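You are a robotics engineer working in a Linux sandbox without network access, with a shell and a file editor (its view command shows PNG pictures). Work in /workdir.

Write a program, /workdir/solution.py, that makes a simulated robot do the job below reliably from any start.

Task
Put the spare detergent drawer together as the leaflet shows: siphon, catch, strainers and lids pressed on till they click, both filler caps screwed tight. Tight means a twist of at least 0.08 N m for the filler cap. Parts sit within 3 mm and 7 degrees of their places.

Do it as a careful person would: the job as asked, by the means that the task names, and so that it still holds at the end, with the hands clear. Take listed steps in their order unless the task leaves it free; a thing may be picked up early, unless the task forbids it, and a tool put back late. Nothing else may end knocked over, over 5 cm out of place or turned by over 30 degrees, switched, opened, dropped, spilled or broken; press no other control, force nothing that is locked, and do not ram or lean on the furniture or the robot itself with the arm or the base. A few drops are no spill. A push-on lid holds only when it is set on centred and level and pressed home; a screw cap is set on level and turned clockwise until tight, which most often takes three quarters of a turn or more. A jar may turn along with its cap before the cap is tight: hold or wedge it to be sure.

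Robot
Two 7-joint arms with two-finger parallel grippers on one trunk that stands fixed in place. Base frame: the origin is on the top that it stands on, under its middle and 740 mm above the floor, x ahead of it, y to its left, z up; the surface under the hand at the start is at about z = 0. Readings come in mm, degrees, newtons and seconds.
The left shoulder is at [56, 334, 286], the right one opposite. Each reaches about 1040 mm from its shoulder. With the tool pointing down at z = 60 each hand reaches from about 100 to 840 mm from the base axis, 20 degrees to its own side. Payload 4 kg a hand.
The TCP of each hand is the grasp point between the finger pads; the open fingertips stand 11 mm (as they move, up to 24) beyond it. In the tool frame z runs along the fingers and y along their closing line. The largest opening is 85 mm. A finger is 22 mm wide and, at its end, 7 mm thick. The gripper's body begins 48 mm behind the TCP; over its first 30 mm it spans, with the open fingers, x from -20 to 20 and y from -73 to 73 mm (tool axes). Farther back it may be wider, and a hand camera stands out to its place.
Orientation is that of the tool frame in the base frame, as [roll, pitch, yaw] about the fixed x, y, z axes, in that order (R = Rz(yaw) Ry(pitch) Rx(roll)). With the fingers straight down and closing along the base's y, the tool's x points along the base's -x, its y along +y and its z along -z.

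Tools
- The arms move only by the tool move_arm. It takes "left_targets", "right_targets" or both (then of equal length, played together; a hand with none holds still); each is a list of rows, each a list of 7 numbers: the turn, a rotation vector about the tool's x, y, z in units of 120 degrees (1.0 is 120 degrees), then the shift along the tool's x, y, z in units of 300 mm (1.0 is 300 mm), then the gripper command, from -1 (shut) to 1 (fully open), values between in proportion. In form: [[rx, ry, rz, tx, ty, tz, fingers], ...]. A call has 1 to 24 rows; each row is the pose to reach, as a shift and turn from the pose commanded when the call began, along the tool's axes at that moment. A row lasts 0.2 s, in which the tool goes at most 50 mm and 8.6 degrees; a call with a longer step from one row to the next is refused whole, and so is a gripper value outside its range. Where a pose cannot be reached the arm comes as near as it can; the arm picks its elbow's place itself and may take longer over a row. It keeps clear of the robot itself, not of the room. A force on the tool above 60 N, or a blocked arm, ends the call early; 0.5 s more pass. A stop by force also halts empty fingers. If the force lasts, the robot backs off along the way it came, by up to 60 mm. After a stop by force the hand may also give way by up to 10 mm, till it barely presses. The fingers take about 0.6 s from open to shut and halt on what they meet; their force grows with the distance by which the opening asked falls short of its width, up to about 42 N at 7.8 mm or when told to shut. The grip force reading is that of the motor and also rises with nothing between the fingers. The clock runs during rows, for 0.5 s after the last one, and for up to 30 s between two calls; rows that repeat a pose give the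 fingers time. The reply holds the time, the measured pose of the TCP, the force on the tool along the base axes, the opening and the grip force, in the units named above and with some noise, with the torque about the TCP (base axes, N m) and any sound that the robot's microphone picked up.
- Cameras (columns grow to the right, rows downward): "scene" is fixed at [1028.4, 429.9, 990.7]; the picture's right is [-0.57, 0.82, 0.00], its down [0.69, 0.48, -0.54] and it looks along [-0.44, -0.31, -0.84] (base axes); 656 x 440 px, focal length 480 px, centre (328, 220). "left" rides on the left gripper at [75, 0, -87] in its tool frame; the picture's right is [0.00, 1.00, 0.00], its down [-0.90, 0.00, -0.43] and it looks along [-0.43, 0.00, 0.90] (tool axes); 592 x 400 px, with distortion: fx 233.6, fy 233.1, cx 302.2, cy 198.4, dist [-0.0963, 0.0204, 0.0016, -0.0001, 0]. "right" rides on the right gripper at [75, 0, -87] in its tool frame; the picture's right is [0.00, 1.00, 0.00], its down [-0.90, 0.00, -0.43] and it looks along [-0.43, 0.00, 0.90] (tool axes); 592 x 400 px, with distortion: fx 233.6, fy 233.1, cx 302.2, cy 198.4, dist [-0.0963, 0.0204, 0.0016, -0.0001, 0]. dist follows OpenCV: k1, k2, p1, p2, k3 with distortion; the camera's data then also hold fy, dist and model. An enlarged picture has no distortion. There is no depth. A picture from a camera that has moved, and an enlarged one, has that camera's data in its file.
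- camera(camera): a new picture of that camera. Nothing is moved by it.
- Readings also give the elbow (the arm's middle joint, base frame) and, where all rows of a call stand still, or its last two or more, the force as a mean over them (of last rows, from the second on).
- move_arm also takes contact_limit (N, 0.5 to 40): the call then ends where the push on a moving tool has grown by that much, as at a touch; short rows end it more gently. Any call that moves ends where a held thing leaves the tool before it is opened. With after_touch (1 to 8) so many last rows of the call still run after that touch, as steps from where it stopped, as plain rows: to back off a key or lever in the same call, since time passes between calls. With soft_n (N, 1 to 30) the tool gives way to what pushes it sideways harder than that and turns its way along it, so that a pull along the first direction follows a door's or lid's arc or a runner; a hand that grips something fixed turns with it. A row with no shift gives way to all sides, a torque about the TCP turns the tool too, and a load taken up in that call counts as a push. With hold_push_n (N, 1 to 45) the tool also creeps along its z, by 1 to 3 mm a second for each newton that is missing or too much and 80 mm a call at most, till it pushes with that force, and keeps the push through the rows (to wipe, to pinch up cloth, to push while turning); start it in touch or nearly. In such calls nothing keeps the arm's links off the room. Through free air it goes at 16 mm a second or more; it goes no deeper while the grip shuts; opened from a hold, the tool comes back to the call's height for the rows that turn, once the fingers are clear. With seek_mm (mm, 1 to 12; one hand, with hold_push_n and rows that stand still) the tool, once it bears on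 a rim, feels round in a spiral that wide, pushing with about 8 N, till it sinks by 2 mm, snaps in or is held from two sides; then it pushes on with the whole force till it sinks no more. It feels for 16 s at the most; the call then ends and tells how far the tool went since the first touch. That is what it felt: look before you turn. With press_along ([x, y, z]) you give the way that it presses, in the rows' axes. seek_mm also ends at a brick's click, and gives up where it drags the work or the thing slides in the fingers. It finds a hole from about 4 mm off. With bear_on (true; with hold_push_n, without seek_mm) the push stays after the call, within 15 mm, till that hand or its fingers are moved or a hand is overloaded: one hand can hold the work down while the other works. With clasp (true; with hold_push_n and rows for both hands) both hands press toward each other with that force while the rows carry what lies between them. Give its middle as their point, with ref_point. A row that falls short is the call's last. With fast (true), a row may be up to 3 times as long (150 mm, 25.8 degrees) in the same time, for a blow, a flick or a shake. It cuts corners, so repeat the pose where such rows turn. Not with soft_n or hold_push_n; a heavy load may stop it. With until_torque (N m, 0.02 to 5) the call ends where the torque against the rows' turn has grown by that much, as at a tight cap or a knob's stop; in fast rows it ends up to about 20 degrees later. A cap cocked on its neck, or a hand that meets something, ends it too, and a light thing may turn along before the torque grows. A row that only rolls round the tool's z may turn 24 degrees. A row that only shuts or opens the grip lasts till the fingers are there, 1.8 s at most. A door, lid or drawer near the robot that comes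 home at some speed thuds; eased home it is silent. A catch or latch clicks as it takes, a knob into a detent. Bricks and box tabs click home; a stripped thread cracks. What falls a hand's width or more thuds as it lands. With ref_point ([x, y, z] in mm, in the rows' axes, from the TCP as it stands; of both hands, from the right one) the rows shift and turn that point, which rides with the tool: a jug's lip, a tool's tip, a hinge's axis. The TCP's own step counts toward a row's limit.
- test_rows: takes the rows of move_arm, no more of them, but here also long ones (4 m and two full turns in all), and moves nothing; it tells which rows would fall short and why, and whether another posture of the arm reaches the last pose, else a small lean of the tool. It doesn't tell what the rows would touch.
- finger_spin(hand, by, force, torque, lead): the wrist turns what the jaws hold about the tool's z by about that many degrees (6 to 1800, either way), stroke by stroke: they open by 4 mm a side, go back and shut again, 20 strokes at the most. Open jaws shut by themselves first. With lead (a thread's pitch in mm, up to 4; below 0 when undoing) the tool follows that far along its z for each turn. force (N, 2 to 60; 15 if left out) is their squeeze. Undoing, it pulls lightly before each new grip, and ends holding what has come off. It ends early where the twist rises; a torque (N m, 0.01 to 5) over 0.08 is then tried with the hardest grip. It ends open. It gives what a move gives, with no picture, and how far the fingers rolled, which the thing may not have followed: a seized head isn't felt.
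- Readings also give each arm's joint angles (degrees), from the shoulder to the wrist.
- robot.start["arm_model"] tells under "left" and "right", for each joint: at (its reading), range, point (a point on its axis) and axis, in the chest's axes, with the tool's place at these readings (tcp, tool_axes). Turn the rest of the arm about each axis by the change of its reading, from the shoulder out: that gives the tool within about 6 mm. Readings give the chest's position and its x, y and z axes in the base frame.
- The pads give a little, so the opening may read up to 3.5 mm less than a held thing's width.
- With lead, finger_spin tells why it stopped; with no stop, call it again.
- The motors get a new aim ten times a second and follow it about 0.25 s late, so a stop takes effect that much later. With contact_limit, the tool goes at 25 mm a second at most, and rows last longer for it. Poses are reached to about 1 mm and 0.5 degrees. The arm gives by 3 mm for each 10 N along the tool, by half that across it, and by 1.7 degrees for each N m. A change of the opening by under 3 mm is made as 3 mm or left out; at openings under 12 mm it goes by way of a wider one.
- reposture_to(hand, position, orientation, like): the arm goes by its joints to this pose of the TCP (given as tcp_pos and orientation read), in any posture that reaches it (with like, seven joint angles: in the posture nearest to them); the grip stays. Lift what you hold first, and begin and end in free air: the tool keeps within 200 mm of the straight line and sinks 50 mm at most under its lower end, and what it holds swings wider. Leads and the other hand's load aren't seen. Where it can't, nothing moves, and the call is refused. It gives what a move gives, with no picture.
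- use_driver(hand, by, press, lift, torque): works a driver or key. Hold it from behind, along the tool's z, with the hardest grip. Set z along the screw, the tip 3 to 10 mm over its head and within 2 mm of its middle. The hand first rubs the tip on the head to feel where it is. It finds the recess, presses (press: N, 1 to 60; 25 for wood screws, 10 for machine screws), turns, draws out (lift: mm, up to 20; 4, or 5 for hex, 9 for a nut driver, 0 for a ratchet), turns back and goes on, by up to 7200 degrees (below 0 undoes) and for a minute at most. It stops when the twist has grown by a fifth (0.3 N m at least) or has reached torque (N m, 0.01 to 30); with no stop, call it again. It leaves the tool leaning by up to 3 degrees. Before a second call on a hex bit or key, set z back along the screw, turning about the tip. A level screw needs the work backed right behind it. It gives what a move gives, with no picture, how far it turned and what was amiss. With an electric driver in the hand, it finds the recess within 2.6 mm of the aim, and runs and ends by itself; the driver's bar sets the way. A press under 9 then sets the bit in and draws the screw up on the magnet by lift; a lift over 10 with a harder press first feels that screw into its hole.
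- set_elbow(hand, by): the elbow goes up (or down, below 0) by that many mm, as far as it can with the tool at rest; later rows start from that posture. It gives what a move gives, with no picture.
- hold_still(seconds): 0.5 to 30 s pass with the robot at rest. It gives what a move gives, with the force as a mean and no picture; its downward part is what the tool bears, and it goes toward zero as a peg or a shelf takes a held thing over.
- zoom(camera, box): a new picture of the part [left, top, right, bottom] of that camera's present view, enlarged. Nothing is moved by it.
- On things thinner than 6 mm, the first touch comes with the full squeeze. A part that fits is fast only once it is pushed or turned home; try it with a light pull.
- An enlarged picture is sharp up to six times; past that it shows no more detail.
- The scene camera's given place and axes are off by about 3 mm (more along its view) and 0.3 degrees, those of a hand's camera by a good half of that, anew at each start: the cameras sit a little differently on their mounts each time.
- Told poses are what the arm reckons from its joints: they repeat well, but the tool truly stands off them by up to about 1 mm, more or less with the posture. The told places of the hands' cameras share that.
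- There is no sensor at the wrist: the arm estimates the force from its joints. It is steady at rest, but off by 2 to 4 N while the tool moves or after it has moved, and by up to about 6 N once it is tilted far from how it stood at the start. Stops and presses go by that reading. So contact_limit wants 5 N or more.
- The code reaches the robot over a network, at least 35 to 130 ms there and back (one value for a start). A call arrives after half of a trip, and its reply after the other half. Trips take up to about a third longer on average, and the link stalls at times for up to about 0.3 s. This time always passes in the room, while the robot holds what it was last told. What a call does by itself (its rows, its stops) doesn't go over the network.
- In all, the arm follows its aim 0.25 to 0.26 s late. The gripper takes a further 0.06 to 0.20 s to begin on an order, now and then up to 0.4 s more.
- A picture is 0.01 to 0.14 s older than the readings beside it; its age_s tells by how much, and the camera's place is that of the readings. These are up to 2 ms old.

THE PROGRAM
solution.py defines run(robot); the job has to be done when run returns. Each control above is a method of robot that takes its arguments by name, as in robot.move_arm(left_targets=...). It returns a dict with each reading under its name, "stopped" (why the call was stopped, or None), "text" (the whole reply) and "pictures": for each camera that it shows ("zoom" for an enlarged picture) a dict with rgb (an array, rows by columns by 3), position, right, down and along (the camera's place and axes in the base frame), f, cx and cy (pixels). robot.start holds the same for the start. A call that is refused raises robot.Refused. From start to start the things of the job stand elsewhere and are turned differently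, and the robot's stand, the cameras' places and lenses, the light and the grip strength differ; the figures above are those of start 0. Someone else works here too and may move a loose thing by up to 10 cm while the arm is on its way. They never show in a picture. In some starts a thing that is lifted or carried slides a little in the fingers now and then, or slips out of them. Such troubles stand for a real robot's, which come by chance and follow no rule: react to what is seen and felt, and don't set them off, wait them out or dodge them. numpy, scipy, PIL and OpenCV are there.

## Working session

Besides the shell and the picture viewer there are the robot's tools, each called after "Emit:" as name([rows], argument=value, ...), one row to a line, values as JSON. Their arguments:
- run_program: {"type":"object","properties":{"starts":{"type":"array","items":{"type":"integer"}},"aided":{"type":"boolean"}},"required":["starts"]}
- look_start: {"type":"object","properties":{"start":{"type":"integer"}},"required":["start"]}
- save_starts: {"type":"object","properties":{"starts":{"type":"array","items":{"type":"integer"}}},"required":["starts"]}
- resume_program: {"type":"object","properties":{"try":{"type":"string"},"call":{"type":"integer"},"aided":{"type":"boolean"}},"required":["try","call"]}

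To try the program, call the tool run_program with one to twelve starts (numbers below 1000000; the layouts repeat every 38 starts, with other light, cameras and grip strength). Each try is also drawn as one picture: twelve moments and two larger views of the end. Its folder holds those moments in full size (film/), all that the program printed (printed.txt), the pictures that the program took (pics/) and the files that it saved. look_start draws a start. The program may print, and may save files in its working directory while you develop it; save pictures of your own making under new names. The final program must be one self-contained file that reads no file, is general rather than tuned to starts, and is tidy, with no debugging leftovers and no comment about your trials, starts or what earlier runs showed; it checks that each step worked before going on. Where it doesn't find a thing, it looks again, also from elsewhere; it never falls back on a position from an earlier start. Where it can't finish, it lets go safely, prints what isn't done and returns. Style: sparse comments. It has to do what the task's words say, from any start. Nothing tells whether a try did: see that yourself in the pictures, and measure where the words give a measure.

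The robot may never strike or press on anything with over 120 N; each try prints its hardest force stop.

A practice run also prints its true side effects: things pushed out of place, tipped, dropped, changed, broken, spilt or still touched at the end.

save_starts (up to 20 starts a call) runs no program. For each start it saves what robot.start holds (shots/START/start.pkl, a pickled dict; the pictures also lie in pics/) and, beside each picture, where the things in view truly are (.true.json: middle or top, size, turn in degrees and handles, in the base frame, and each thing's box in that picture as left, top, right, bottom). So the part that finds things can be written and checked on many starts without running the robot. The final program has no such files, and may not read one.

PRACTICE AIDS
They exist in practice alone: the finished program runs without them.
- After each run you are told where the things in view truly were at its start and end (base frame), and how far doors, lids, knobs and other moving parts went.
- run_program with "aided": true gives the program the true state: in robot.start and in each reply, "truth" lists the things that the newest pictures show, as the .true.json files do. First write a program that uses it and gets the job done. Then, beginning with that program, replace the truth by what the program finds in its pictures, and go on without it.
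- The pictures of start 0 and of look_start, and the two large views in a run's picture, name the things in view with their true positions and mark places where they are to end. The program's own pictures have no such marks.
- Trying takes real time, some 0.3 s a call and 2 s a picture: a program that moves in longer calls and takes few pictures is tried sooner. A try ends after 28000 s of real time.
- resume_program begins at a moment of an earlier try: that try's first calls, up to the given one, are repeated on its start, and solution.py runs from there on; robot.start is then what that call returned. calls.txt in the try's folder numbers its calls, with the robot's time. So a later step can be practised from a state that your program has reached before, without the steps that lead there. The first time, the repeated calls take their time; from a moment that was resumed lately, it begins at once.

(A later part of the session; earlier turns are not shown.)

```bash
cd /workdir && export OPENBLAS_NUM_THREADS=1; (python3 t8.py $(seq 0 2 37) > /tmp/a.txt & python3 t8.py $(seq 1 2 37) > /tmp/b.txt; wait); cat /tmp/a.txt /tmp/b.txt | sort -n
```

```text
0 R45>45(11) !!neither h R0h0(15) L0>0(6) L0>0(5) L0h0(16) L0h0(15) !!neither h R0>0(9) L0>0(8) L0>0(8) R15>15(5) 7s
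1 R0>0(3) L0r0,L0h0(16) R15h0(15) R0>0(5) R0>0(5) R21r15,R0h0(15) R45r45,R0>0(4) R0>0(9) R15r15,R0>0(8) R0>0(7) ? R0>0(3) 45s
2 L0>0(4) R0h0(18) !!neither h R0>0(4) L0>0(6) L0r0,L0h0(15) R21h0(19) R0>0(8) R0>0(13) L0>0(7) !!neither h R0>0(4) 21s
3 L15>15(6) L0h0(17) L0h0(14) R0>0(5) R0>0(4) R15h0(19) ? R0>0(9) R0>0(9) L0>0(7) L0>0(8) R0>0(3) 8s
4 L0>0(4) R0h15(18) R0h0(15) R15>15(7) R15>15(7) R0h15(17) ? !!there is  R45h0(26) !!there is  R0r0,L0>0(8) R0>0(4) 7s
5 R0>0(4) R0h0(17) R45>45(14) L0>0(5) R0>0(5) L45r45,L0h0(14) R21h0(19) R0>0(8) R0>0(13) R0>0(7) ? R0>0(3) 15s
6 R0>0(4) L0h0(17) R0h0(15) L0>0(4) R0>0(7) L0h0(15) R30r60,L0>0(5) R0>0(8) R15r15,L0>0(9) L0>0(7) R0>0(9) R15>15(5) 31s
7 L45>45(9) L0h0(17) L15h0(15) R0>0(5) R0>0(4) L0h0(15) L0h0(15) R0>0(8) R45r45,R0>0(8) R0>0(8) R0>0(7) R0>0(3) 11s
8 L45>45(9) L0r0,L0h0(17) L0h0(14) R0>0(5) R0>0(4) L0h0(15) L0h0(15) L0>0(8) L0>0(8) R0>0(8) R0>0(7) R0>0(4) 15s
9 L0>0(4) R0h0(17) !!neither h R0>0(5) L0>0(5) L0h0(15) R0h0(15) R0>0(9) L0>0(11) R0>0(8) R0>0(8) R0>0(3) 8s
10 L0>0(4) L0h0(18) L0h0(15) R0>0(5) R0>0(5) L0h0(15) L0h0(16) R45h0(27) L0>0(9) L0>0(8) R0>0(8) L0>0(3) 8s
11 L0>0(4) R15r15,L0h0(16) R15h0(16) L0>0(5) R15>15(8) R0h0(15) R15h0(19) L0>0(9) !!neither h L0>0(8) R0r0,L0>0(8) L15>15(7) 13s
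12 L0>0(4) L15r15,R0h0(16) L45>45(13) R0>0(6) L0>0(4) R0h0(15) R0h0(15) L0>0(8) L0>0(8) !!neither h L0>0(7) R0>0(3) 10s
13 L15>15(7) L0r0,R0h0(17) R0h0(14) L15>15(6) R0>0(5) L21r15,L0h15(17) L21h0(19) L0>0(14) R0>0(8) !!there is  R0>0(8) !!there is  23s
14 L15>15(5) R0h0(17) R0h0(15) L0>0(4) L0>0(5) L21h0(18) L0h0(15) R0>0(9) L0>0(9) L0>0(7) R0>0(7) R0>0(4) 8s
15 L15>15(8) L0h0(18) R0h0(14) L15>15(6) R0>0(5) L0h15(17) R0r0,L0h0(15) !!neither h R0>0(9) !!there is  R0>0(8) !!there is  14s
16 R0>0(4) L0h0(17) R15h0(15) R0>0(5) R15>15(7) L0h0(17) R21h0(20) R0>0(8) ? R0>0(8) R0r0,L0>0(8) R15>15(9) 7s
17 L0>0(3) L0h0(17) R0h0(14) L0>0(5) R0>0(5) L0h0(16) R0h0(15) L0>0(8) R0>0(10) L0>0(7) L0>0(7) L0>0(4) 7s
18 L0>0(4) R0h0(17) ? R0>0(5) R0>0(6) L0h0(15) L0h0(15) R0>0(8) R0>0(10) R0>0(7) R0>0(7) R0>0(4) 7s
19 L15>15(6) !!neither h R15h30(20) L0>0(5) R30>30(11) R0h0(15) R0h15(17) L0>0(9) R0>0(14) L0>0(8) !!there is  !!there is  7s
20 L0>0(3) L0h0(17) L0h0(15) L0>0(6) L0>0(6) R0h0(15) R0h0(15) R0>0(9) L0>0(9) L0>0(8) R0>0(7) R0>0(3) 8s
21 L0>0(3) R0h0(17) R15h0(14) R0>0(5) L0>0(5) L0h0(15) R0h0(15) R0>0(8) L0>0(8) R0>0(7) !!neither h R0>0(4) 8s
22 L0>0(4) R0h0(17) L15h0(15) L0>0(4) R0>0(4) R0h0(15) R0h0(15) R0>0(9) L0>0(9) L0>0(8) !!neither h R0>0(4) 8s
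23 L0>0(4) L0h0(17) R0h0(14) R0>0(5) R0>0(4) L0h0(17) L0h0(15) L0>0(8) L0>0(8) L0>0(7) L0>0(7) R0>0(3) 8s
24 L30>30(8) R0h0(17) L0h0(15) R0>0(5) L0>0(5) R45r45,R0h0(15) R0h0(15) R0>0(9) L0>0(9) L0>0(7) L0>0(8) R0>0(3) 18s
25 L0>0(4) R0h0(17) L45>45(14) L0>0(4) R0>0(4) L0h0(16) R0h0(16) R0>0(9) L0>0(9) L0>0(8) R0>0(7) R0>0(3) 8s
26 L0>0(3) R15r15,R0h0(16) R15h0(15) R0>0(6) R0>0(4) L21h0(19) R0h0(15) R0>0(10) L0>0(8) L0>0(8) !!neither h R0>0(3) 13s
27 ? R0h0(16) R0h0(14) R0>0(5) R0>0(4) L45r45,R0h0(15) L21r15,L0h0(15) L0>0(8) L0>0(8) L0>0(7) L0>0(7) R0>0(3) 36s
28 L15>15(7) L0h0(17) R0h15(18) L0>0(5) R15>15(7) L0h15(19) R0h15(17) L0>0(9) !!there is  L0>0(8) !!there is  !!there is  7s
29 L15>15(8) L0h0(17) R0h0(14) L15>15(7) R0>0(5) L0h0(15) ? L15r15,R0>0(8) L0>0(13) !!neither h L0r0,R0>0(8) R15>15(7) 10s
30 R15>15(6) L0h0(17) L45>45(15) L0>0(4) L0>0(5) R0h0(16) !!neither h R0>0(9) R0>0(8) L0>0(7) !!neither h R0>0(3) 8s
31 ? L0h0(17) L30r60,R0>0(5) L0>0(5) L0>0(6) R21h0(19) L0h0(15) R0>0(9) R0>0(8) L0>0(7) L0>0(8) R0>0(4) 26s
32 R0>0(3) L30r30,R0h0(18) R0h0(15) L0>0(5) R0>0(4) L0h0(15) L0h0(15) R0>0(8) R0>0(8) R0>0(7) R0>0(7) R0>0(5) 9s
33 L30>30(11) R0h0(17) R15h0(15) R0>0(5) R15>15(7) R0h0(16) R0h0(16) R0>0(9) R30r30,L0>0(9) L0>0(8) R0r0,L0>0(8) R30>30(8) 13s
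34 L60r60,L0>0(4) R0h0(17) R0h0(14) R0>0(5) L0>0(4) L45r45,L0h0(15) !!neither h L0>0(10) L0>0(8) L0>0(8) !!neither h R0>0(3) 27s
35 L0>0(3) L0h0(16) R0h0(15) R0>0(5) L0>0(5) L0h0(15) L21h0(19) R0>0(8) L0>0(9) L0>0(7) R0>0(7) R30r30,L0>0(4) 14s
36 L15>15(5) L0r0,R0h0(16) L45>45(13) L0>0(5) R0>0(5) L0h15(17) R21h0(19) L0>0(8) L0>0(8) L0>0(7) R0>0(7) L0>0(4) 13s
37 R0>0(7) L0h0(17) R21h30(23) L0>0(6) L0>0(6) R30h0(19) L21h0(19) ? L0>0(9) R0>0(8) R0>0(7) L0>0(3) 6s
```

```bash
cd /workdir && export OPENBLAS_NUM_THREADS=1; cat > dev/setup.py <<'EOF'
exec(open('dev/lib.py').read())
class R: pass
def setup(i):
    r=R(); r.start=pickle.load(open(f'shots/{i}/start.pkl','rb'))
    H=[Hand(r,'left'),Hand(r,'right')]; H[0].other,H[1].other=H[1],H[0]
    leaflet,tray,parts=the_things(); from_truth(truth_of(i),leaflet,tray,parts)
    room=Room(H,leaflet,[tray]+parts)
    room.widen(np.array([p.middle for p in parts if p.known]),130); room.widen(apply(leaflet.T,leaflet.shape.corners),1)
    for b in truth_of(i):
        if b['name'] in('catch block','dish brush'): room.clutter.append(Shape([block(*b['size'])]).boxes.at(pose(turn(Z,b['yaw']),b['centre'])))
    return H,room,leaflet,tray,parts
EOF
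cat > t9.py <<'EOF'
exec(open('dev/setup.py').read())
np.set_printoptions(precision=0)
for i,k,where in [(0,1,0),(0,7,0),(2,2,0),(2,10,0),(9,2,0),(11,8,0),(12,9,0),(15,7,0),(19,1,0),(21,10,0),(22,10,0),(26,10,0),(29,9,0),(30,6,0),(30,10,0),(34,6,0),(34,10,0),(4,7,1),(4,9,1),(13,9,1),(13,11,1),(15,9,1),(15,11,1),(19,10,1),(19,11,1),(28,8,1),(28,10,1),(28,11,1)]:
    H,room,leaflet,tray,parts=setup(i)
    for p in parts[:k]: p.put(p.home,p.parent)
    p=parts[k]; T=p.home if where else p.T; g=p.kind.grasps
    tools=(T@p.kind.symmetries[:,None]@g.poses).reshape(-1,4,4); W=np.tile(g.widths,p.kind.turns); keep=tools[:,2,2]<-.48; tools,W=tools[keep],W[keep]
    B=[gripper_boxes(w).at(t) for w,t in zip(W,tools)]
    low=np.array([lowest(b)[0]>.2 for b in B]); ob=room.obstacles(p)
    free=np.array([l and b.gap(ob)[0]>0 for b,l in zip(B,low)]); wall=free&np.array([room.wall_gap(b)[0]>0 for b in B])
    s=''
    for h in H:
        if wall.any():
            t=np.repeat(tools[wall],7,0); q=h.arm.postures(t,np.tile(SWIVELS,wall.sum())); rm=np.minimum(h.arm.room(q),np.minimum(q[:,3],abs(q[:,5]))-10); L=h.arm.links(q)[0]; ok=rm>6
            s+=f' | {h.name[0]} d={np.linalg.norm((T[:3,3]-h.arm.shoulder)[:2]):.0f} room {rm.max():.0f} n={ok.sum()} tall {(L.gap(room.tall())[ok]>0).sum()} wall {(room.wall_gap(L)[ok]>0).sum()} low {(lowest(L)[ok]>80).sum()}'
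    print(i,p.name[:12],T[:3,3],low.sum(),free.sum(),wall.sum(),s)
EOF
python3 t9.py
```

```text
0 release catc [776. 255.   9.] 28 28 22  | l d=720 room 17 n=98 tall 98 wall 84 low 98 | r d=924 room -4 n=0 tall 0 wall 0 low 0
0 detergent li [802.  45.  -0.] 104 100 100  | l d=795 room -4 n=0 tall 0 wall 0 low 0 | r d=831 room -4 n=0 tall 0 wall 0 low 0
2 siphon cap [ 105. -245.   11.] 168 0 0 
2 filler cap o [ 184. -376.    0.] 48 18 18  | l d=717 room 15 n=126 tall 72 wall 126 low 126 | r d=132 room -20 n=0 tall 0 wall 0 low 0
9 siphon cap [  22. -444.   11.] 168 30 0 
11 softener lid [  19. -495.   -0.] 104 72 40  | l d=826 room 17 n=14 tall 0 wall 14 low 14 | r d=170 room 9 n=12 tall 12 wall 0 low 12
12 filler cap o [220. 541.   0.] 48 48 48  | l d=265 room 5 n=0 tall 0 wall 0 low 0 | r d=886 room -4 n=0 tall 0 wall 0 low 0
15 detergent li [ 63. 541.  -0.] 104 88 56  | l d=211 room 15 n=24 tall 16 wall 0 low 24 | r d=871 room 22 n=28 tall 0 wall 28 low 28
19 release catc [ 48. -77.   9.] 28 0 0 
21 filler cap o [ 235. -400.    0.] 48 48 48  | l d=751 room -4 n=0 tall 0 wall 0 low 0 | r d=188 room -9 n=0 tall 0 wall 0 low 0
22 filler cap o [ 226. -451.    0.] 48 48 48  | l d=798 room -4 n=0 tall 0 wall 0 low 0 | r d=205 room -6 n=0 tall 0 wall 0 low 0
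26 filler cap o [ 310. -343.    0.] 48 48 48  | l d=718 room 14 n=314 tall 314 wall 314 low 314 | r d=250 room 2 n=0 tall 0 wall 0 low 0
29 filler cap o [207. 414.   0.] 48 28 28  | l d=169 room -13 n=0 tall 0 wall 0 low 0 | r d=758 room -4 n=0 tall 0 wall 0 low 0
30 strainer of  [ 146. -298.    9.] 92 0 0 
30 filler cap o [ 284. -412.    0.] 48 48 48  | l d=775 room -4 n=0 tall 0 wall 0 low 0 | r d=239 room 0 n=0 tall 0 wall 0 low 0
34 strainer of  [122.  35.   9.] 92 0 0 
34 filler cap o [ 119. -256.    0.] 48 0 0 
4 detergent li [ 249. -373.   58.] 240 18 18  | l d=728 room 7 n=14 tall 14 wall 14 low 14 | r d=194 room 3 n=0 tall 0 wall 0 low 0
4 filler cap o [ 249. -373.   68.] 528 24 24  | l d=728 room -4 n=0 tall 0 wall 0 low 0 | r d=194 room -3 n=0 tall 0 wall 0 low 0
13 filler cap o [293. 381.  68.] 528 24 24  | l d=239 room 4 n=0 tall 0 wall 0 low 0 | r d=748 room -4 n=0 tall 0 wall 0 low 0
13 drawer front [180. 316.   2.] 48 0 0 
15 filler cap o [303. 360.  68.] 528 24 24  | l d=244 room 5 n=0 tall 0 wall 0 low 0 | r d=731 room -4 n=0 tall 0 wall 0 low 0
15 drawer front [177. 327.   2.] 48 0 0 
19 filler cap o [ 265. -398.   68.] 528 24 24  | l d=756 room -4 n=0 tall 0 wall 0 low 0 | r d=216 room 0 n=0 tall 0 wall 0 low 0
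19 drawer front [ 174. -342.    2.] 48 0 0 
28 softener lid [ 247. -392.   58.] 248 18 18  | l d=745 room -4 n=0 tall 0 wall 0 low 0 | r d=196 room 3 n=0 tall 0 wall 0 low 0
28 filler cap o [ 247. -392.   68.] 528 24 24  | l d=745 room -4 n=0 tall 0 wall 0 low 0 | r d=196 room -3 n=0 tall 0 wall 0 low 0
28 drawer front [ 160. -329.    2.] 48 0 0 
```

```bash
cd /workdir && export OPENBLAS_NUM_THREADS=1; cat > t10.py <<'EOF'
exec(open('dev/lib.py').read())
lean=turn(Y,-13.8)
S=[lathe([(90,0),(90,35)]),block((-105,55),56,(68,80)),Solid(np.vstack([circle(44,0),circle(44,680)])@lean.T+(-14,0,85))]
for y in(330,-330): S.append(lathe([(92,0),(92,230)],(60,y)))
sh=Shape(S,step=4); ims=[]
for i in (22,2,9,12,17,36,1,30):
    v=View(load(f'shots/{i}/pics/000_scene.png')); im=draw(v,[(sh,np.eye(4))],3,.5); c=(v.project(np.array([-10,0,50.]))[0]*3).astype(int)
    im=cv2.copyMakeBorder(im,200,200,200,200,0); ims.append(im[c[1]:c[1]+400,c[0]:c[0]+400])
mont(ims,4,'v/a.png')
EOF
python3 t10.py
```

```text
(no output)
```

View /workdir/v/a.png

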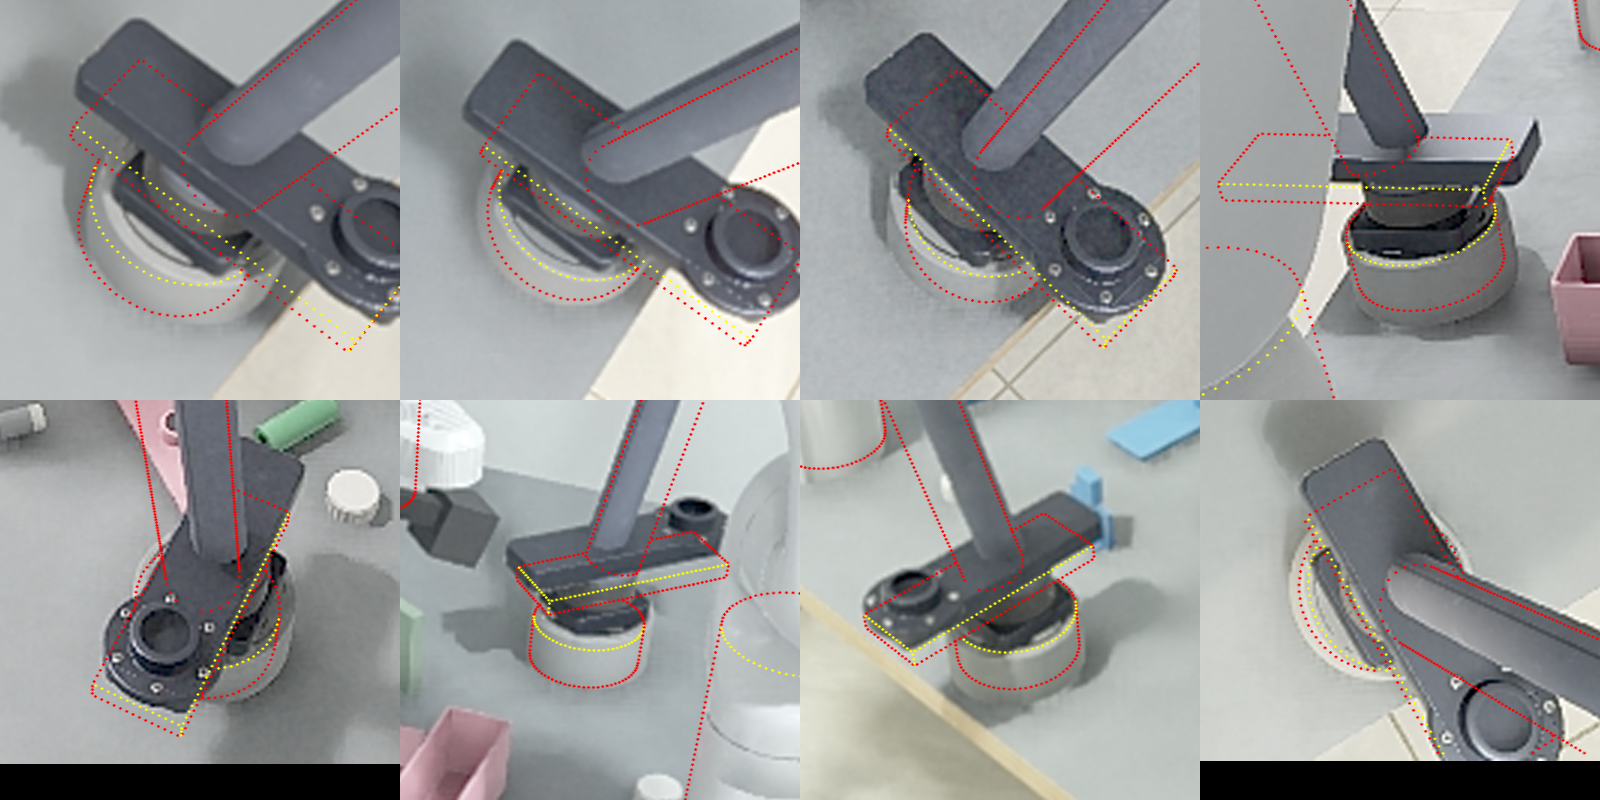

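```bash
cd /workdir && export OPENBLAS_NUM_THREADS=1; python3 - <<'EOF'
s=open('src/a_geometry.py').read()
old=s[s.index("            t, mine = t[n, a, :, None]"):s.index("            np.minimum.at(least")]
new='''            t, mine = t[n, a], self.half[a]
            edges = np.swapaxes(back[:3, :3] @ poses[n, a, :3, :3], 1, 2)
            nearest = t - (np.clip((edges @ t[..., None])[..., 0], -mine, mine)[:, None] @ edges)[:, 0]
            axes = np.concatenate([np.broadcast_to(np.eye(3), edges.shape), edges,
                                   unit(np.stack([t - np.clip(t, -half, half), nearest], 1))]
                                  + [unit(np.cross(edges, axis) + 1e-6) for axis in np.eye(3)], 1)
            apart = np.abs(axes @ t[..., None]) - np.abs(axes @ np.swapaxes(edges, 1, 2)) @ mine[..., None]
            apart = apart[..., 0] - np.abs(axes) @ half
'''
s=s.replace(old,new)
open('src/a_geometry.py','w').write(s)
s=open('src/f_plan.py').read()
old=s[s.index("        lean = turn(Y, -13.8)"):s.index("        self.floor_plan = np.empty")]
new='''        lean = turn(Y, -13.8)
        mast = [block((-118, 68), 58, (78, 102)), block((-230, -50), 160, (720, 920)),
                Solid(block(38, 38, (0, 680)).points @ lean.T + (-12, 0, 95), axes=lean)]
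        self.fixtures = Boxes(*zip(*(solid.box for solid in mast))) + balls([(0, 0, z) for z in (10, 35, 60)], 53)
        for hand in hands:
            column = [np.r_[hand.arm.shoulder[:2], z] for z in range(10, 240, 30)]
            self.fixtures += balls(column + [hand.arm.shoulder], [50] * len(column) + [70])
'''
s=s.replace(old,new)
open('src/f_plan.py','w').write(s)
EOF
cat > dev/build.py <<'EOF'
import glob,sys
src=''.join(open(f).read() for f in sorted(glob.glob('/workdir/src/*.py')))
for f in sys.argv[1:]: src+='\n'+open(f).read()
open('/workdir/solution.py','w').write(src); compile(src,'s','exec')
EOF
cat > dev/e2.py <<'EOF'
def run(robot):
    np.set_printoptions(precision=0,suppress=True,linewidth=150)
    L,R=H=[Hand(robot,'left'),Hand(robot,'right')]; L.other,R.other=R,L
    leaflet,tray,parts=the_things(); from_truth(robot.start['truth'],leaflet,tray,parts)
    room=Room(H,leaflet,[tray]+parts); room.widen(np.zeros((1,3)),700)
    DOWN=np.diag([-1.,1,-1])
    def go(h,T):
        c,q=room.postures(h,T[None]); q=h.arm.follow(q,T[None])[0][0]
        r=room.route(h,q); t=time.time()
        if r is None or not np.isfinite(c[0]): print('no way',c,q); return False
        for v in r: h.swing(v)
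        print('went',len(r),np.abs(h.q-q).max()); return True
    v=L.look(); print(v.f,v.centre,v.size)
    go(L,pose(turn(Z,200)@DOWN,(380,480,350)))
    for w in (85,26):
        R.grip(w)
        for h in (L,R):
            v=h.look(apply(h.T,[(x,y,fingertip(h.opening)+z) for x in(-14,14) for y in(-h.opening/2-16,h.opening/2+16) for z in(-40,3)]))
    first=True
    for nm,Rr,p,goal in [('mast +x, closing y',turn(Z,180)@DOWN,(260,-20,130),(60,0,30)),('mast +x, closing x',turn(Z,90)@DOWN,(260,-20,130),(60,0,30)),
        ('mast side, closing x',turn(Z,90)@turn(Y,25)@DOWN,(230,-90,130),None),
        ('left col, closing y',turn(Z,180)@DOWN,(300,230,130),(90,300,30)),('left col, closing x',turn(Z,90)@DOWN,(300,230,130),(90,300,30)),
        ('own col tilt45',turn(Z,180)@turn(Y,-45)@DOWN,(300,-330,130),(90,-330,30)),('own col tilt30',turn(Z,180)@turn(Y,-30)@DOWN,(300,-330,130),(90,-330,30)),('own col vertical',turn(Z,180)@DOWN,(400,-330,130),(200,-330,30))]:
        if goal is None: continue
        T=pose(Rr,p)
        if not go(R,T): continue
        a=np.array([p[0],p[1],goal[2]]); P=[a+(np.array(goal)-a)*k/23 for k in range(24)]
        rows=[[0,0,0,*map(float,Rr.T@(x-p)/300),R.fingers] for x in P]
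        r=robot.test_rows(right_targets=rows)
        print(nm,R.q,'|',r['text'][:420].replace('\n',' '))
        print('  gaps',np.array([gripper_boxes(26,0).at(pose(Rr,x)).gap(room.fixtures,150.)[0] for x in P]))
EOF
cat > dev/head.py <<'EOF'
import time,pickle
EOF
python3 dev/build.py dev/head.py dev/truth.py dev/e2.py
```

```text
(no output)
```

Emit:
run_program(starts=[22], aided=true)

```text
start 22: the program ran to its end; ended at 52 s after 24 calls; force stops 0; side effects: none; picture: runs/010_start22/film.png
truly, at the start (base frame, mm): detergent drawer tray middle [325.0, 0.0, 23.0], turned -90.0 degrees; powder flap middle [567.0, 311.0, 32.0], turned -133.0 degrees; drawer front middle [430.0, -283.0, 37.0], turned 69.0 degrees; detergent tank middle [340.0, 144.0, 30.0], turned -93.0 degrees; softener tank middle [370.0, -137.0, 30.0], turned 100.0 degrees; siphon cap middle [240.0, -363.0, 11.0], turned 154.0 degrees; release catch middle [266.0, 350.0, 9.0], turned 96.0 degrees; strainer middle [481.0, 51.0, 9.0], turned 169.0 degrees; detergent tank lid middle [252.0, 229.0, 11.0], turned 92.0 degrees; filler cap middle [407.0, 264.0, 8.0], turned 31.0 degrees; strainer middle [495.0, -122.0, 9.0], turned -53.0 degrees; softener tank lid middle [202.0, -255.0, 11.0], turned -75.0 degrees; filler cap middle [226.0, -451.0, 8.0], turned -166.0 degrees; catch block middle [428.0, 330.0, 9.0], turned -90.0 degrees; leaflet middle [636.0, -38.0, 133.0], turned -91.0 degrees; dish brush middle [648.0, 530.0, 20.0], turned -82.0 degrees
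truly, at the end (base frame, mm): detergent drawer tray middle [325.0, 0.0, 23.0], turned -90.0 degrees; powder flap middle [567.0, 311.0, 32.0], turned -133.0 degrees; drawer front middle [430.0, -283.0, 37.0], turned 69.0 degrees; detergent tank middle [340.0, 144.0, 30.0], turned -93.0 degrees; softener tank middle [370.0, -137.0, 30.0], turned 100.0 degrees; siphon cap middle [240.0, -363.0, 11.0], turned 154.0 degrees; release catch middle [266.0, 350.0, 9.0], turned 96.0 degrees; strainer middle [481.0, 51.0, 9.0], turned 169.0 degrees; detergent tank lid middle [252.0, 229.0, 11.0], turned 92.0 degrees; filler cap middle [407.0, 264.0, 8.0], turned 31.0 degrees; strainer middle [495.0, -122.0, 9.0], turned -53.0 degrees; softener tank lid middle [202.0, -255.0, 11.0], turned -75.0 degrees; filler cap middle [226.0, -451.0, 8.0], turned -166.0 degrees; leaflet middle [636.0, -38.0, 133.0], turned -91.0 degrees; catch block middle [428.0, 330.0, 9.0], turned -90.0 degrees; plastic cup middle [648.0, -620.0, 50.0], turned -90.0 degrees
t 1 2.6851715325420966
mast +x, closing x [  59.   22.    3.  116.   -1.   41. -146.] | right hand would fall short: row 21, 22, 23, 24 (row 21: the arm would meet the robot's body; short by 10.0 mm and 0.0 degrees; no clear posture reaches the last pose from here)
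  gaps [115. 106.  98.  89.  80.  72.  63.  54.  45.  37.  28.  19.  11.   2.  -7. -15. -24. -28. -28. -29. -35. -39. -45. -53.]
went 1 0.5017688654632025
left col, closing y [ 67.  49.   0.  63.  -0.  68. -66.] | right hand would fall short: row 17, 18, 19, 20, 21, 22, 23, 24 (row 17: the arm would meet the other arm; short by 4.0 mm and 0.0 degrees; no clear posture reaches the last pose from here)
  gaps [146. 137. 127. 118. 108.  99.  89.  79.  70.  60.  51.  42.  32.  23.  14.   5.  -4. -13. -21. -28. -34. -43. -52. -53.]
went 1 2.203750381851891
left col, closing x [  68.   49.    2.   63.   -2.   67. -156.] | right hand would fall short: row 17, 18, 19, 20, 21, 22, 23, 24 (row 17: the arm would meet the other arm; short by 8.0 mm and 0.0 degrees; no clear posture reaches the last pose from here)
  gaps [131. 121. 112. 102.  93.  83.  74.  64.  55.  46.  36.  27.  18.   9.   0.  -8. -16. -23. -29. -32. -38. -47. -53. -53.]
went 2 0.5419253413188816
own col tilt45 [ -0.  41.  -0. 103.   0.  81.  -0.] | right hand would fall short: row 20, 21, 22, 23, 24 (row 20: the arm would meet the robot's body; short by 3.0 mm and 0.0 degrees; no clear posture reaches the last pose from here)
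  gaps [150. 150. 147. 138. 129. 119. 110. 101.  92.  83.  74.  65.  56.  47.  38.  29.  20.  11.   3.  -6. -14. -22. -29. -34.]
went 1 0.8608643603360616
own col tilt30 [ -1.  30.  -1. 114.   0.  66.  -0.] | right hand would fall short: row 19, 20, 21, 22, 23, 24 (row 19: joint 4 at its end (1 is at the shoulder); short by 8.0 mm and 0.0 degrees; no clear posture reaches the last pose from here)
  gaps [150. 150. 150. 141. 131. 122. 113. 104.  95.  86.  77.  68.  59.  50.  41.  32.  23.  14.   5.  -4. -13. -21. -29. -35.]
went 1 1.021956677340958
own col vertical [ -1.  20.  -1. 121.   1.  39.  -0.] | right hand would fall short: row 14, 15, 16, 17, 18, 19, 20, 21, 22, 23, 24 (row 14: joint 4 at its end (1 is at the shoulder); short by 9.0 mm and 0.0 degrees; no clear posture reaches the last pose from here; it does with the tool turned by [-21.0, 21.0, 0.0] degrees about the base axes)
  gaps [150. 150. 150. 150. 150. 150. 150. 150. 150. 150. 142. 133. 124. 116. 107.  98.  90.  81.  72.  64.  55.  46.  37.  29.]
```

```bash
cd /workdir && head -5 runs/010_start22/printed.txt | cut -c1-260; cat runs/010_start22/calls.txt | cut -c1-110 | head -14; ls runs/010_start22/pics/*zoom.png; python3 mont.py v/a.png 3 0.9 runs/010_start22/pics/*zoom.png
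```

```text
207.2 [302. 199.] [592 399]
went 1 5.309050274673359
went 1 1.1879171044488888
mast +x, closing y [ 58.  22.   1. 116.  -0.  42. -57.] | right hand would fall short: row 24 (row 24: the arm would meet the robot's body; short by 10.0 mm and 0.0 degrees; no clear posture reaches the last pose from here)
  gaps [131. 122. 114. 105.  97.  88.  79.  71.  62.  53.  45.  36.  28.  19.  11.   5.   4.   4.   3.   3.  -6. -15. -23. -28.]
1 0.3 s zoom
2 4.8 s reposture_to
3 9.0 s reposture_to
4 9.8 s move_arm
5 9.9 s zoom
6 10.1 s zoom
7 11.5 s move_arm
8 11.7 s zoom
9 11.8 s zoom
10 22.4 s reposture_to
11 22.6 s test_rows
12 27.9 s reposture_to
13 28.0 s test_rows
14 32.9 s reposture_to
runs/010_start22/pics/001_zoom.png
runs/010_start22/pics/006_zoom.png
runs/010_start22/pics/007_zoom.png
runs/010_start22/pics/009_zoom.png
runs/010_start22/pics/010_zoom.png
```

View /workdir/v/a.png

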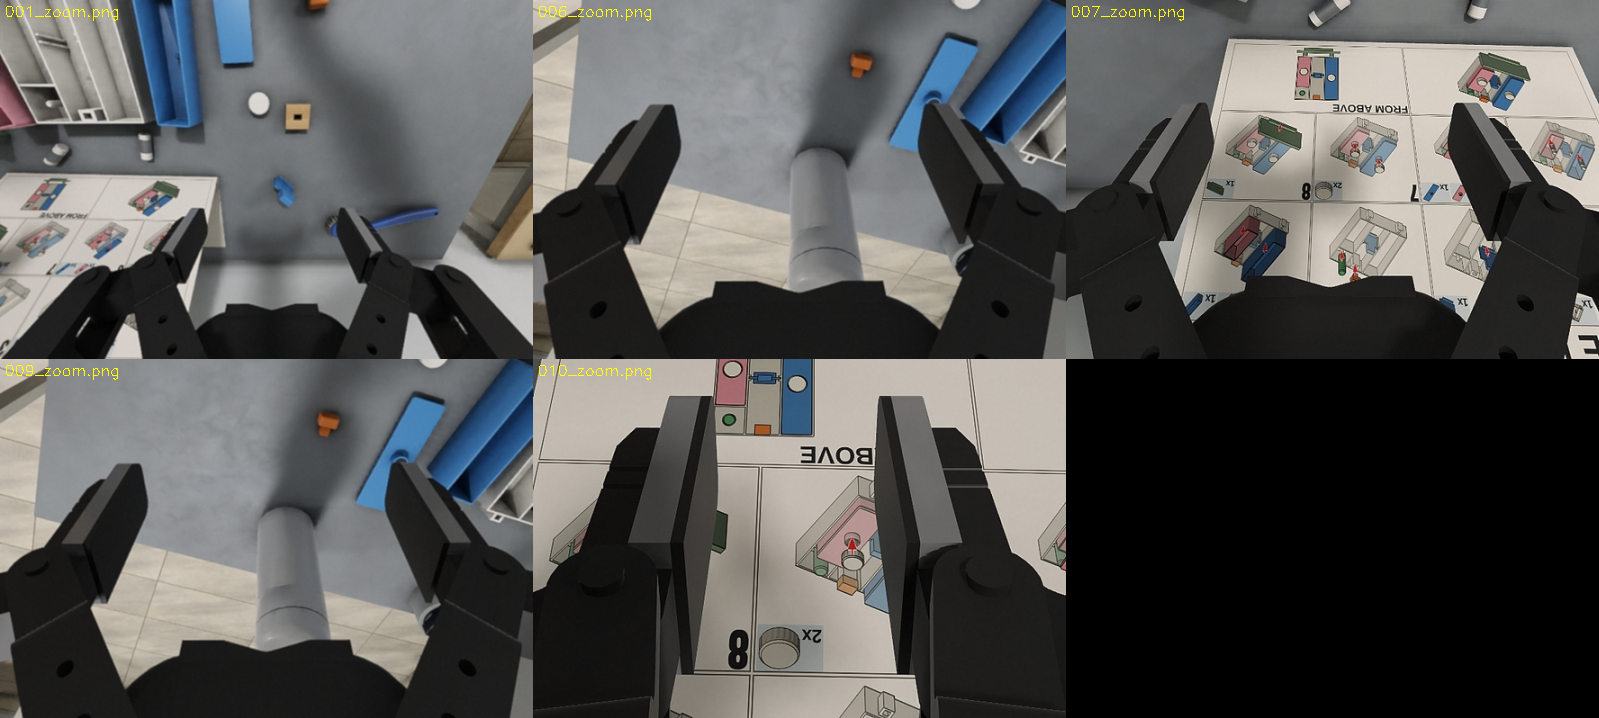

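```bash
cd /workdir && export OPENBLAS_NUM_THREADS=1; cat > t11.py <<'EOF'
from meas import *
exec(open('src/b_parts.py').read())
CAMERA = pose(np.c_[Y, turn(Y, -25.5) @ -X, turn(Y, -25.5) @ Z], (75, 0, -87))
ims=[]
for n,w0 in((6,85),(7,85),(9,85),(10,26)):
    def pads(w=w0,a=1.3,t=7.5,L=37.5,b=13.5,bz=6.5,bx=7.5,xx=11):
        zt=fingertip(w0); S=[]
        for s in(1,-1):
            S+=[block(2*xx,(s*w/2,s*(w/2+t)),(zt-L,zt))]
        return Shape(S,[(np.array([[xx,s*(w/2+a),zt],[xx,s*(w/2+a),zt-L]]),X) for s in(1,-1)],step=1)
    v=V(10,[n])[0]; T=v.T@inverse(CAMERA)
    par,Ts,sh=measure(pads,dict(w=w0,a=1.3,t=7.5,L=37.5,xx=11),['a','t','L','xx']+(['w'] if w0<80 else []),[T],[[v]],its=8,reach=1.2,prior=spread(2,.15))
    D=inverse(T)@Ts[0]; print(apply(D,sh.middle)-sh.middle,Rotation.from_matrix(D[:3,:3]).as_rotvec(degrees=True))
    if n in(7,10): ims.append(draw(v,[(sh,Ts[0])],1.35,.5))
mont(ims,2,'v/a.png')
EOF
python3 t11.py
```

```text
a=1.45(0.11) t=6.53(0.13) L=37.03(0.21) xx=10.88(0.09) [0.72]
[ 0.12  0.01 -0.36] [ 0.01  0.02 -0.2 ]
a=1.54(0.10) t=6.53(0.12) L=37.24(0.24) xx=10.95(0.09) [0.74]
[-0.5  -0.5   1.29] [0.03 0.2  0.02]
a=1.47(0.11) t=6.55(0.13) L=37.04(0.21) xx=10.87(0.09) [0.72]
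[ 0.12  0.02 -0.35] [ 0.    0.01 -0.19]
a=1.57(0.06) t=7.57(0.18) L=36.67(0.68) xx=10.78(0.19) w=26.11(0.39) [0.68]
[ 0.56 -0.51 -0.37] [0.05 0.04 0.07]
```

View /workdir/v/a.png

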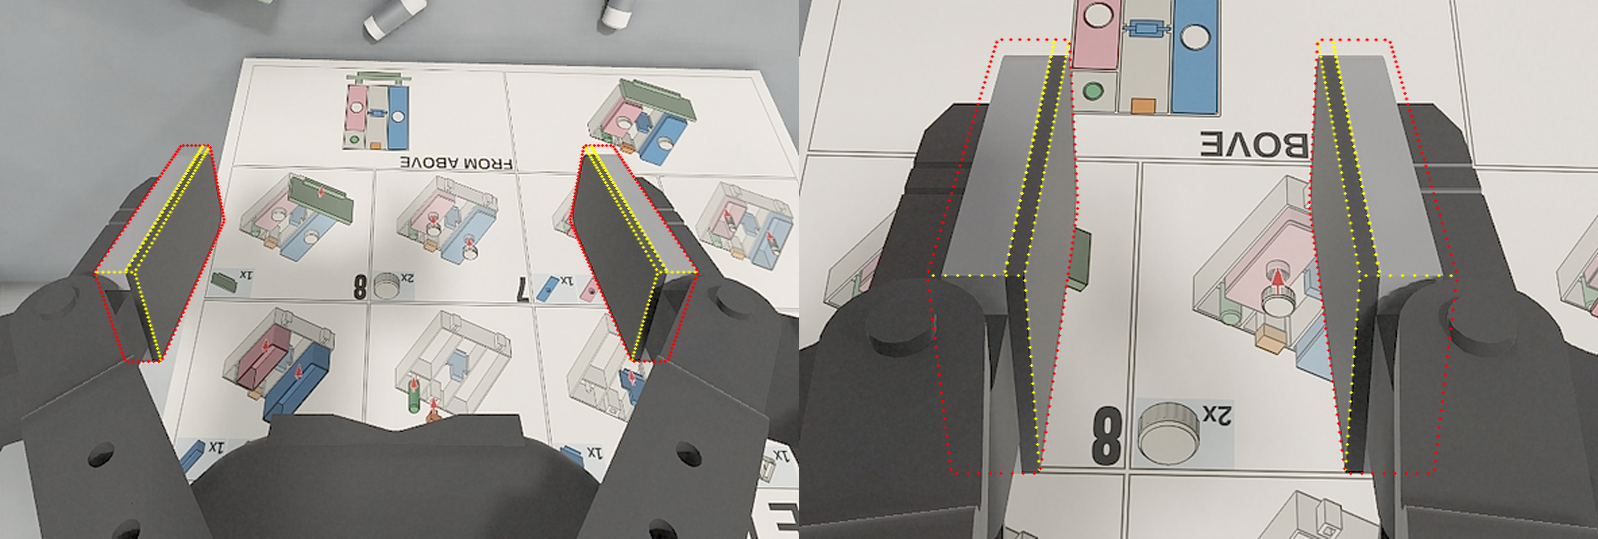

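```bash
cd /workdir && export OPENBLAS_NUM_THREADS=1; cat > t11.py <<'EOF'
from meas import *
exec(open('src/b_parts.py').read())
CAMERA = pose(np.c_[Y, turn(Y, -25.5) @ -X, turn(Y, -25.5) @ Z], (75, 0, -87))
ims=[]
d=glob.glob('runs/006_*')[0]; LOG=pickle.load(open(d+'/log.pkl','rb'))
zs=[l for l in LOG if l[0]=='zoom']; fs=sorted(glob.glob(d+'/pics/*zoom.png'))
print([(f[-12:-9],l[1]['camera']) for f,l in zip(fs,zs)][24:])
for n in (40,44,49,53):
    v=V(6,[n])[0]; ims.append(draw(v,[],1,.5))
for n in(6,10):
    v=V(10,[n])[0]; im=draw(v,[],3,.5); ims.append(im[250:650,150:742] if n==6 else im[50:450,250:842])
mont(ims,3,'v/a.png',.9)
EOF
python3 t11.py
```

```text
[('039', 'right'), ('040', 'left'), ('043', 'right'), ('044', 'left'), ('048', 'right'), ('049', 'left'), ('052', 'right'), ('053', 'left'), ('056', 'right'), ('058', 'right'), ('059', 'left'), ('061', 'right'), ('064', 'right')]
```

View /workdir/v/a.png

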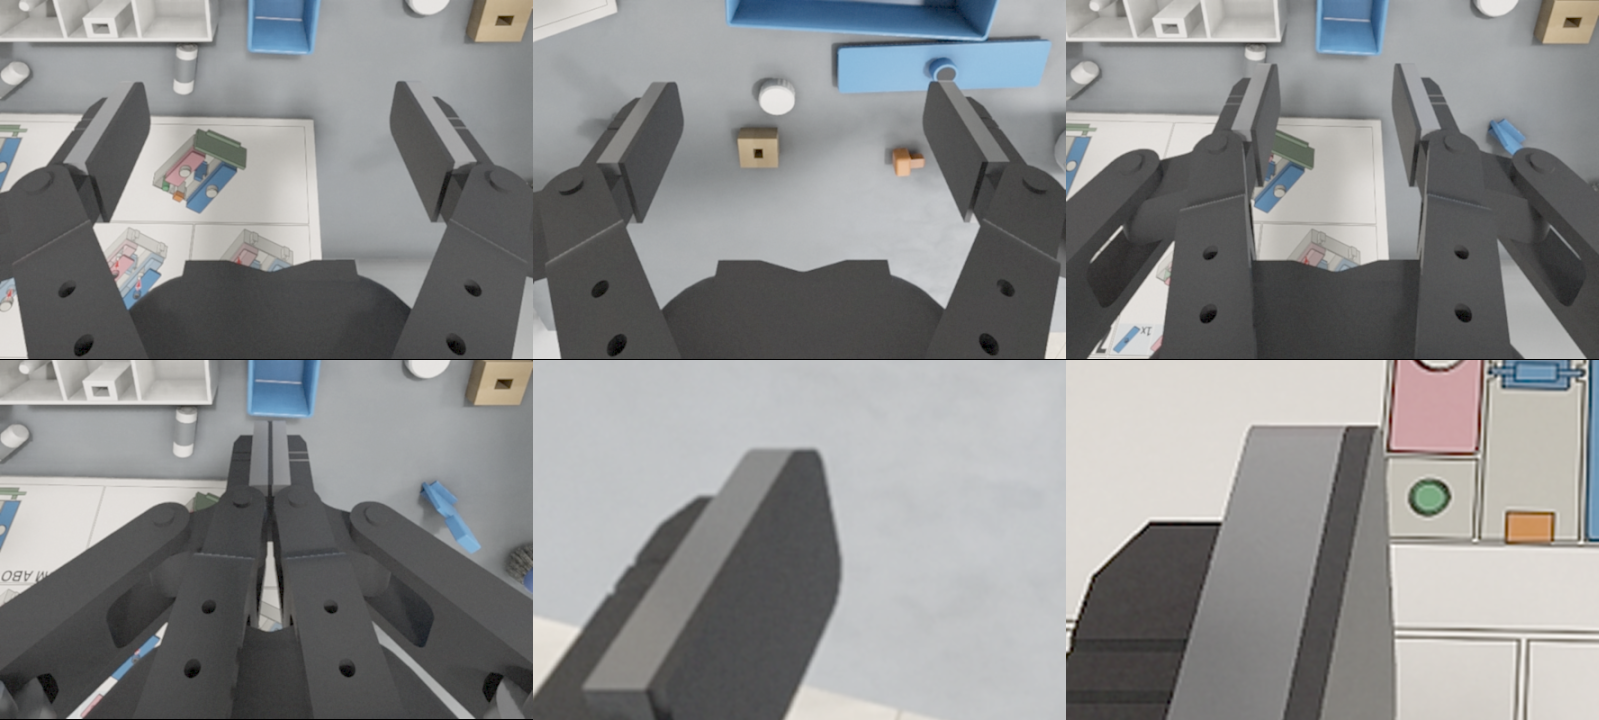

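```bash
cd /workdir && export OPENBLAS_NUM_THREADS=1; cat > t11.py <<'EOF'
from meas import *
exec(open('src/b_parts.py').read())
CAMERA = pose(np.c_[Y, turn(Y, -25.5) @ -X, turn(Y, -25.5) @ Z], (75, 0, -87))
ims=[]
for run,n,w0 in((10,6,85),(10,7,85),(10,10,26),(6,40,85),(6,44,85)):
    def pads(w=w0,a=1.5,t=6.5,L=37.5,xx=11,r=4):
        zt=fingertip(w0); A=np.radians([0,22.5,45,67.5,90])
        o=np.r_[np.c_[xx-r+r*np.cos(A),zt-r+r*np.sin(A)],[[xx,zt-L]]]
        S=[Solid([(u*x,s*y,z) for x,z in o for u in(1,-1) for y in(w/2,w/2+t)]) for s in(1,-1)]
        return Shape(S,[(np.array([[xx,s*(w/2+a),zt-r],[xx,s*(w/2+a),zt-L]]),X) for s in(1,-1)],step=1)
    v=V(run,[n])[0]; T=v.T@inverse(CAMERA)
    v.blockers=[(Shape([block(30,(s*(w0/2+2),s*(w0/2+20)),(fingertip(w0)-60,fingertip(w0)-39)) for s in(1,-1)]),T)]
    par,Ts,sh=measure(pads,dict(w=w0,a=1.5,t=6.5,L=37.5,xx=11,r=4),['a','t','L','r','xx']+(['w'] if w0<80 else []),[T],[[v]],its=8,reach=1.2,prior=spread(2,.15))
    D=inverse(T)@Ts[0]; print(apply(D,sh.middle)-sh.middle,Rotation.from_matrix(D[:3,:3]).as_rotvec(degrees=True))
    if n in(7,10): ims.append(draw(v,[(sh,Ts[0])],1.35,.5))
mont(ims,2,'v/a.png')
EOF
python3 t11.py
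```

```text
a=1.52(0.13) t=6.62(0.16) L=37.10(0.25) r=4.59(0.56) xx=10.84(0.11) [0.84]
[ 0.07  0.01 -0.29] [-0.   -0.04 -0.2 ]
a=1.58(0.11) t=6.60(0.13) L=37.36(0.27) r=4.91(0.53) xx=10.94(0.09) [0.88]
[-0.54 -0.5   1.4 ] [0.03 0.15 0.01]
a=1.57(0.07) t=6.50(0.13) L=36.82(0.69) r=4.52(0.88) xx=10.81(0.21) w=26.14(0.39) [0.97]
[ 0.48 -0.51 -0.12] [0.06 0.03 0.07]
a=1.43(0.17) t=6.57(0.19) L=37.20(0.26) r=5.02(0.62) xx=10.89(0.13) [0.8]
[ 0.16  0.01 -0.2 ] [ 0.02  0.   -0.18]
a=1.53(0.14) t=6.62(0.16) L=37.17(0.25) r=4.80(0.56) xx=10.87(0.11) [0.84]
[ 0.08  0.01 -0.21] [ 0.   -0.03 -0.21]
```

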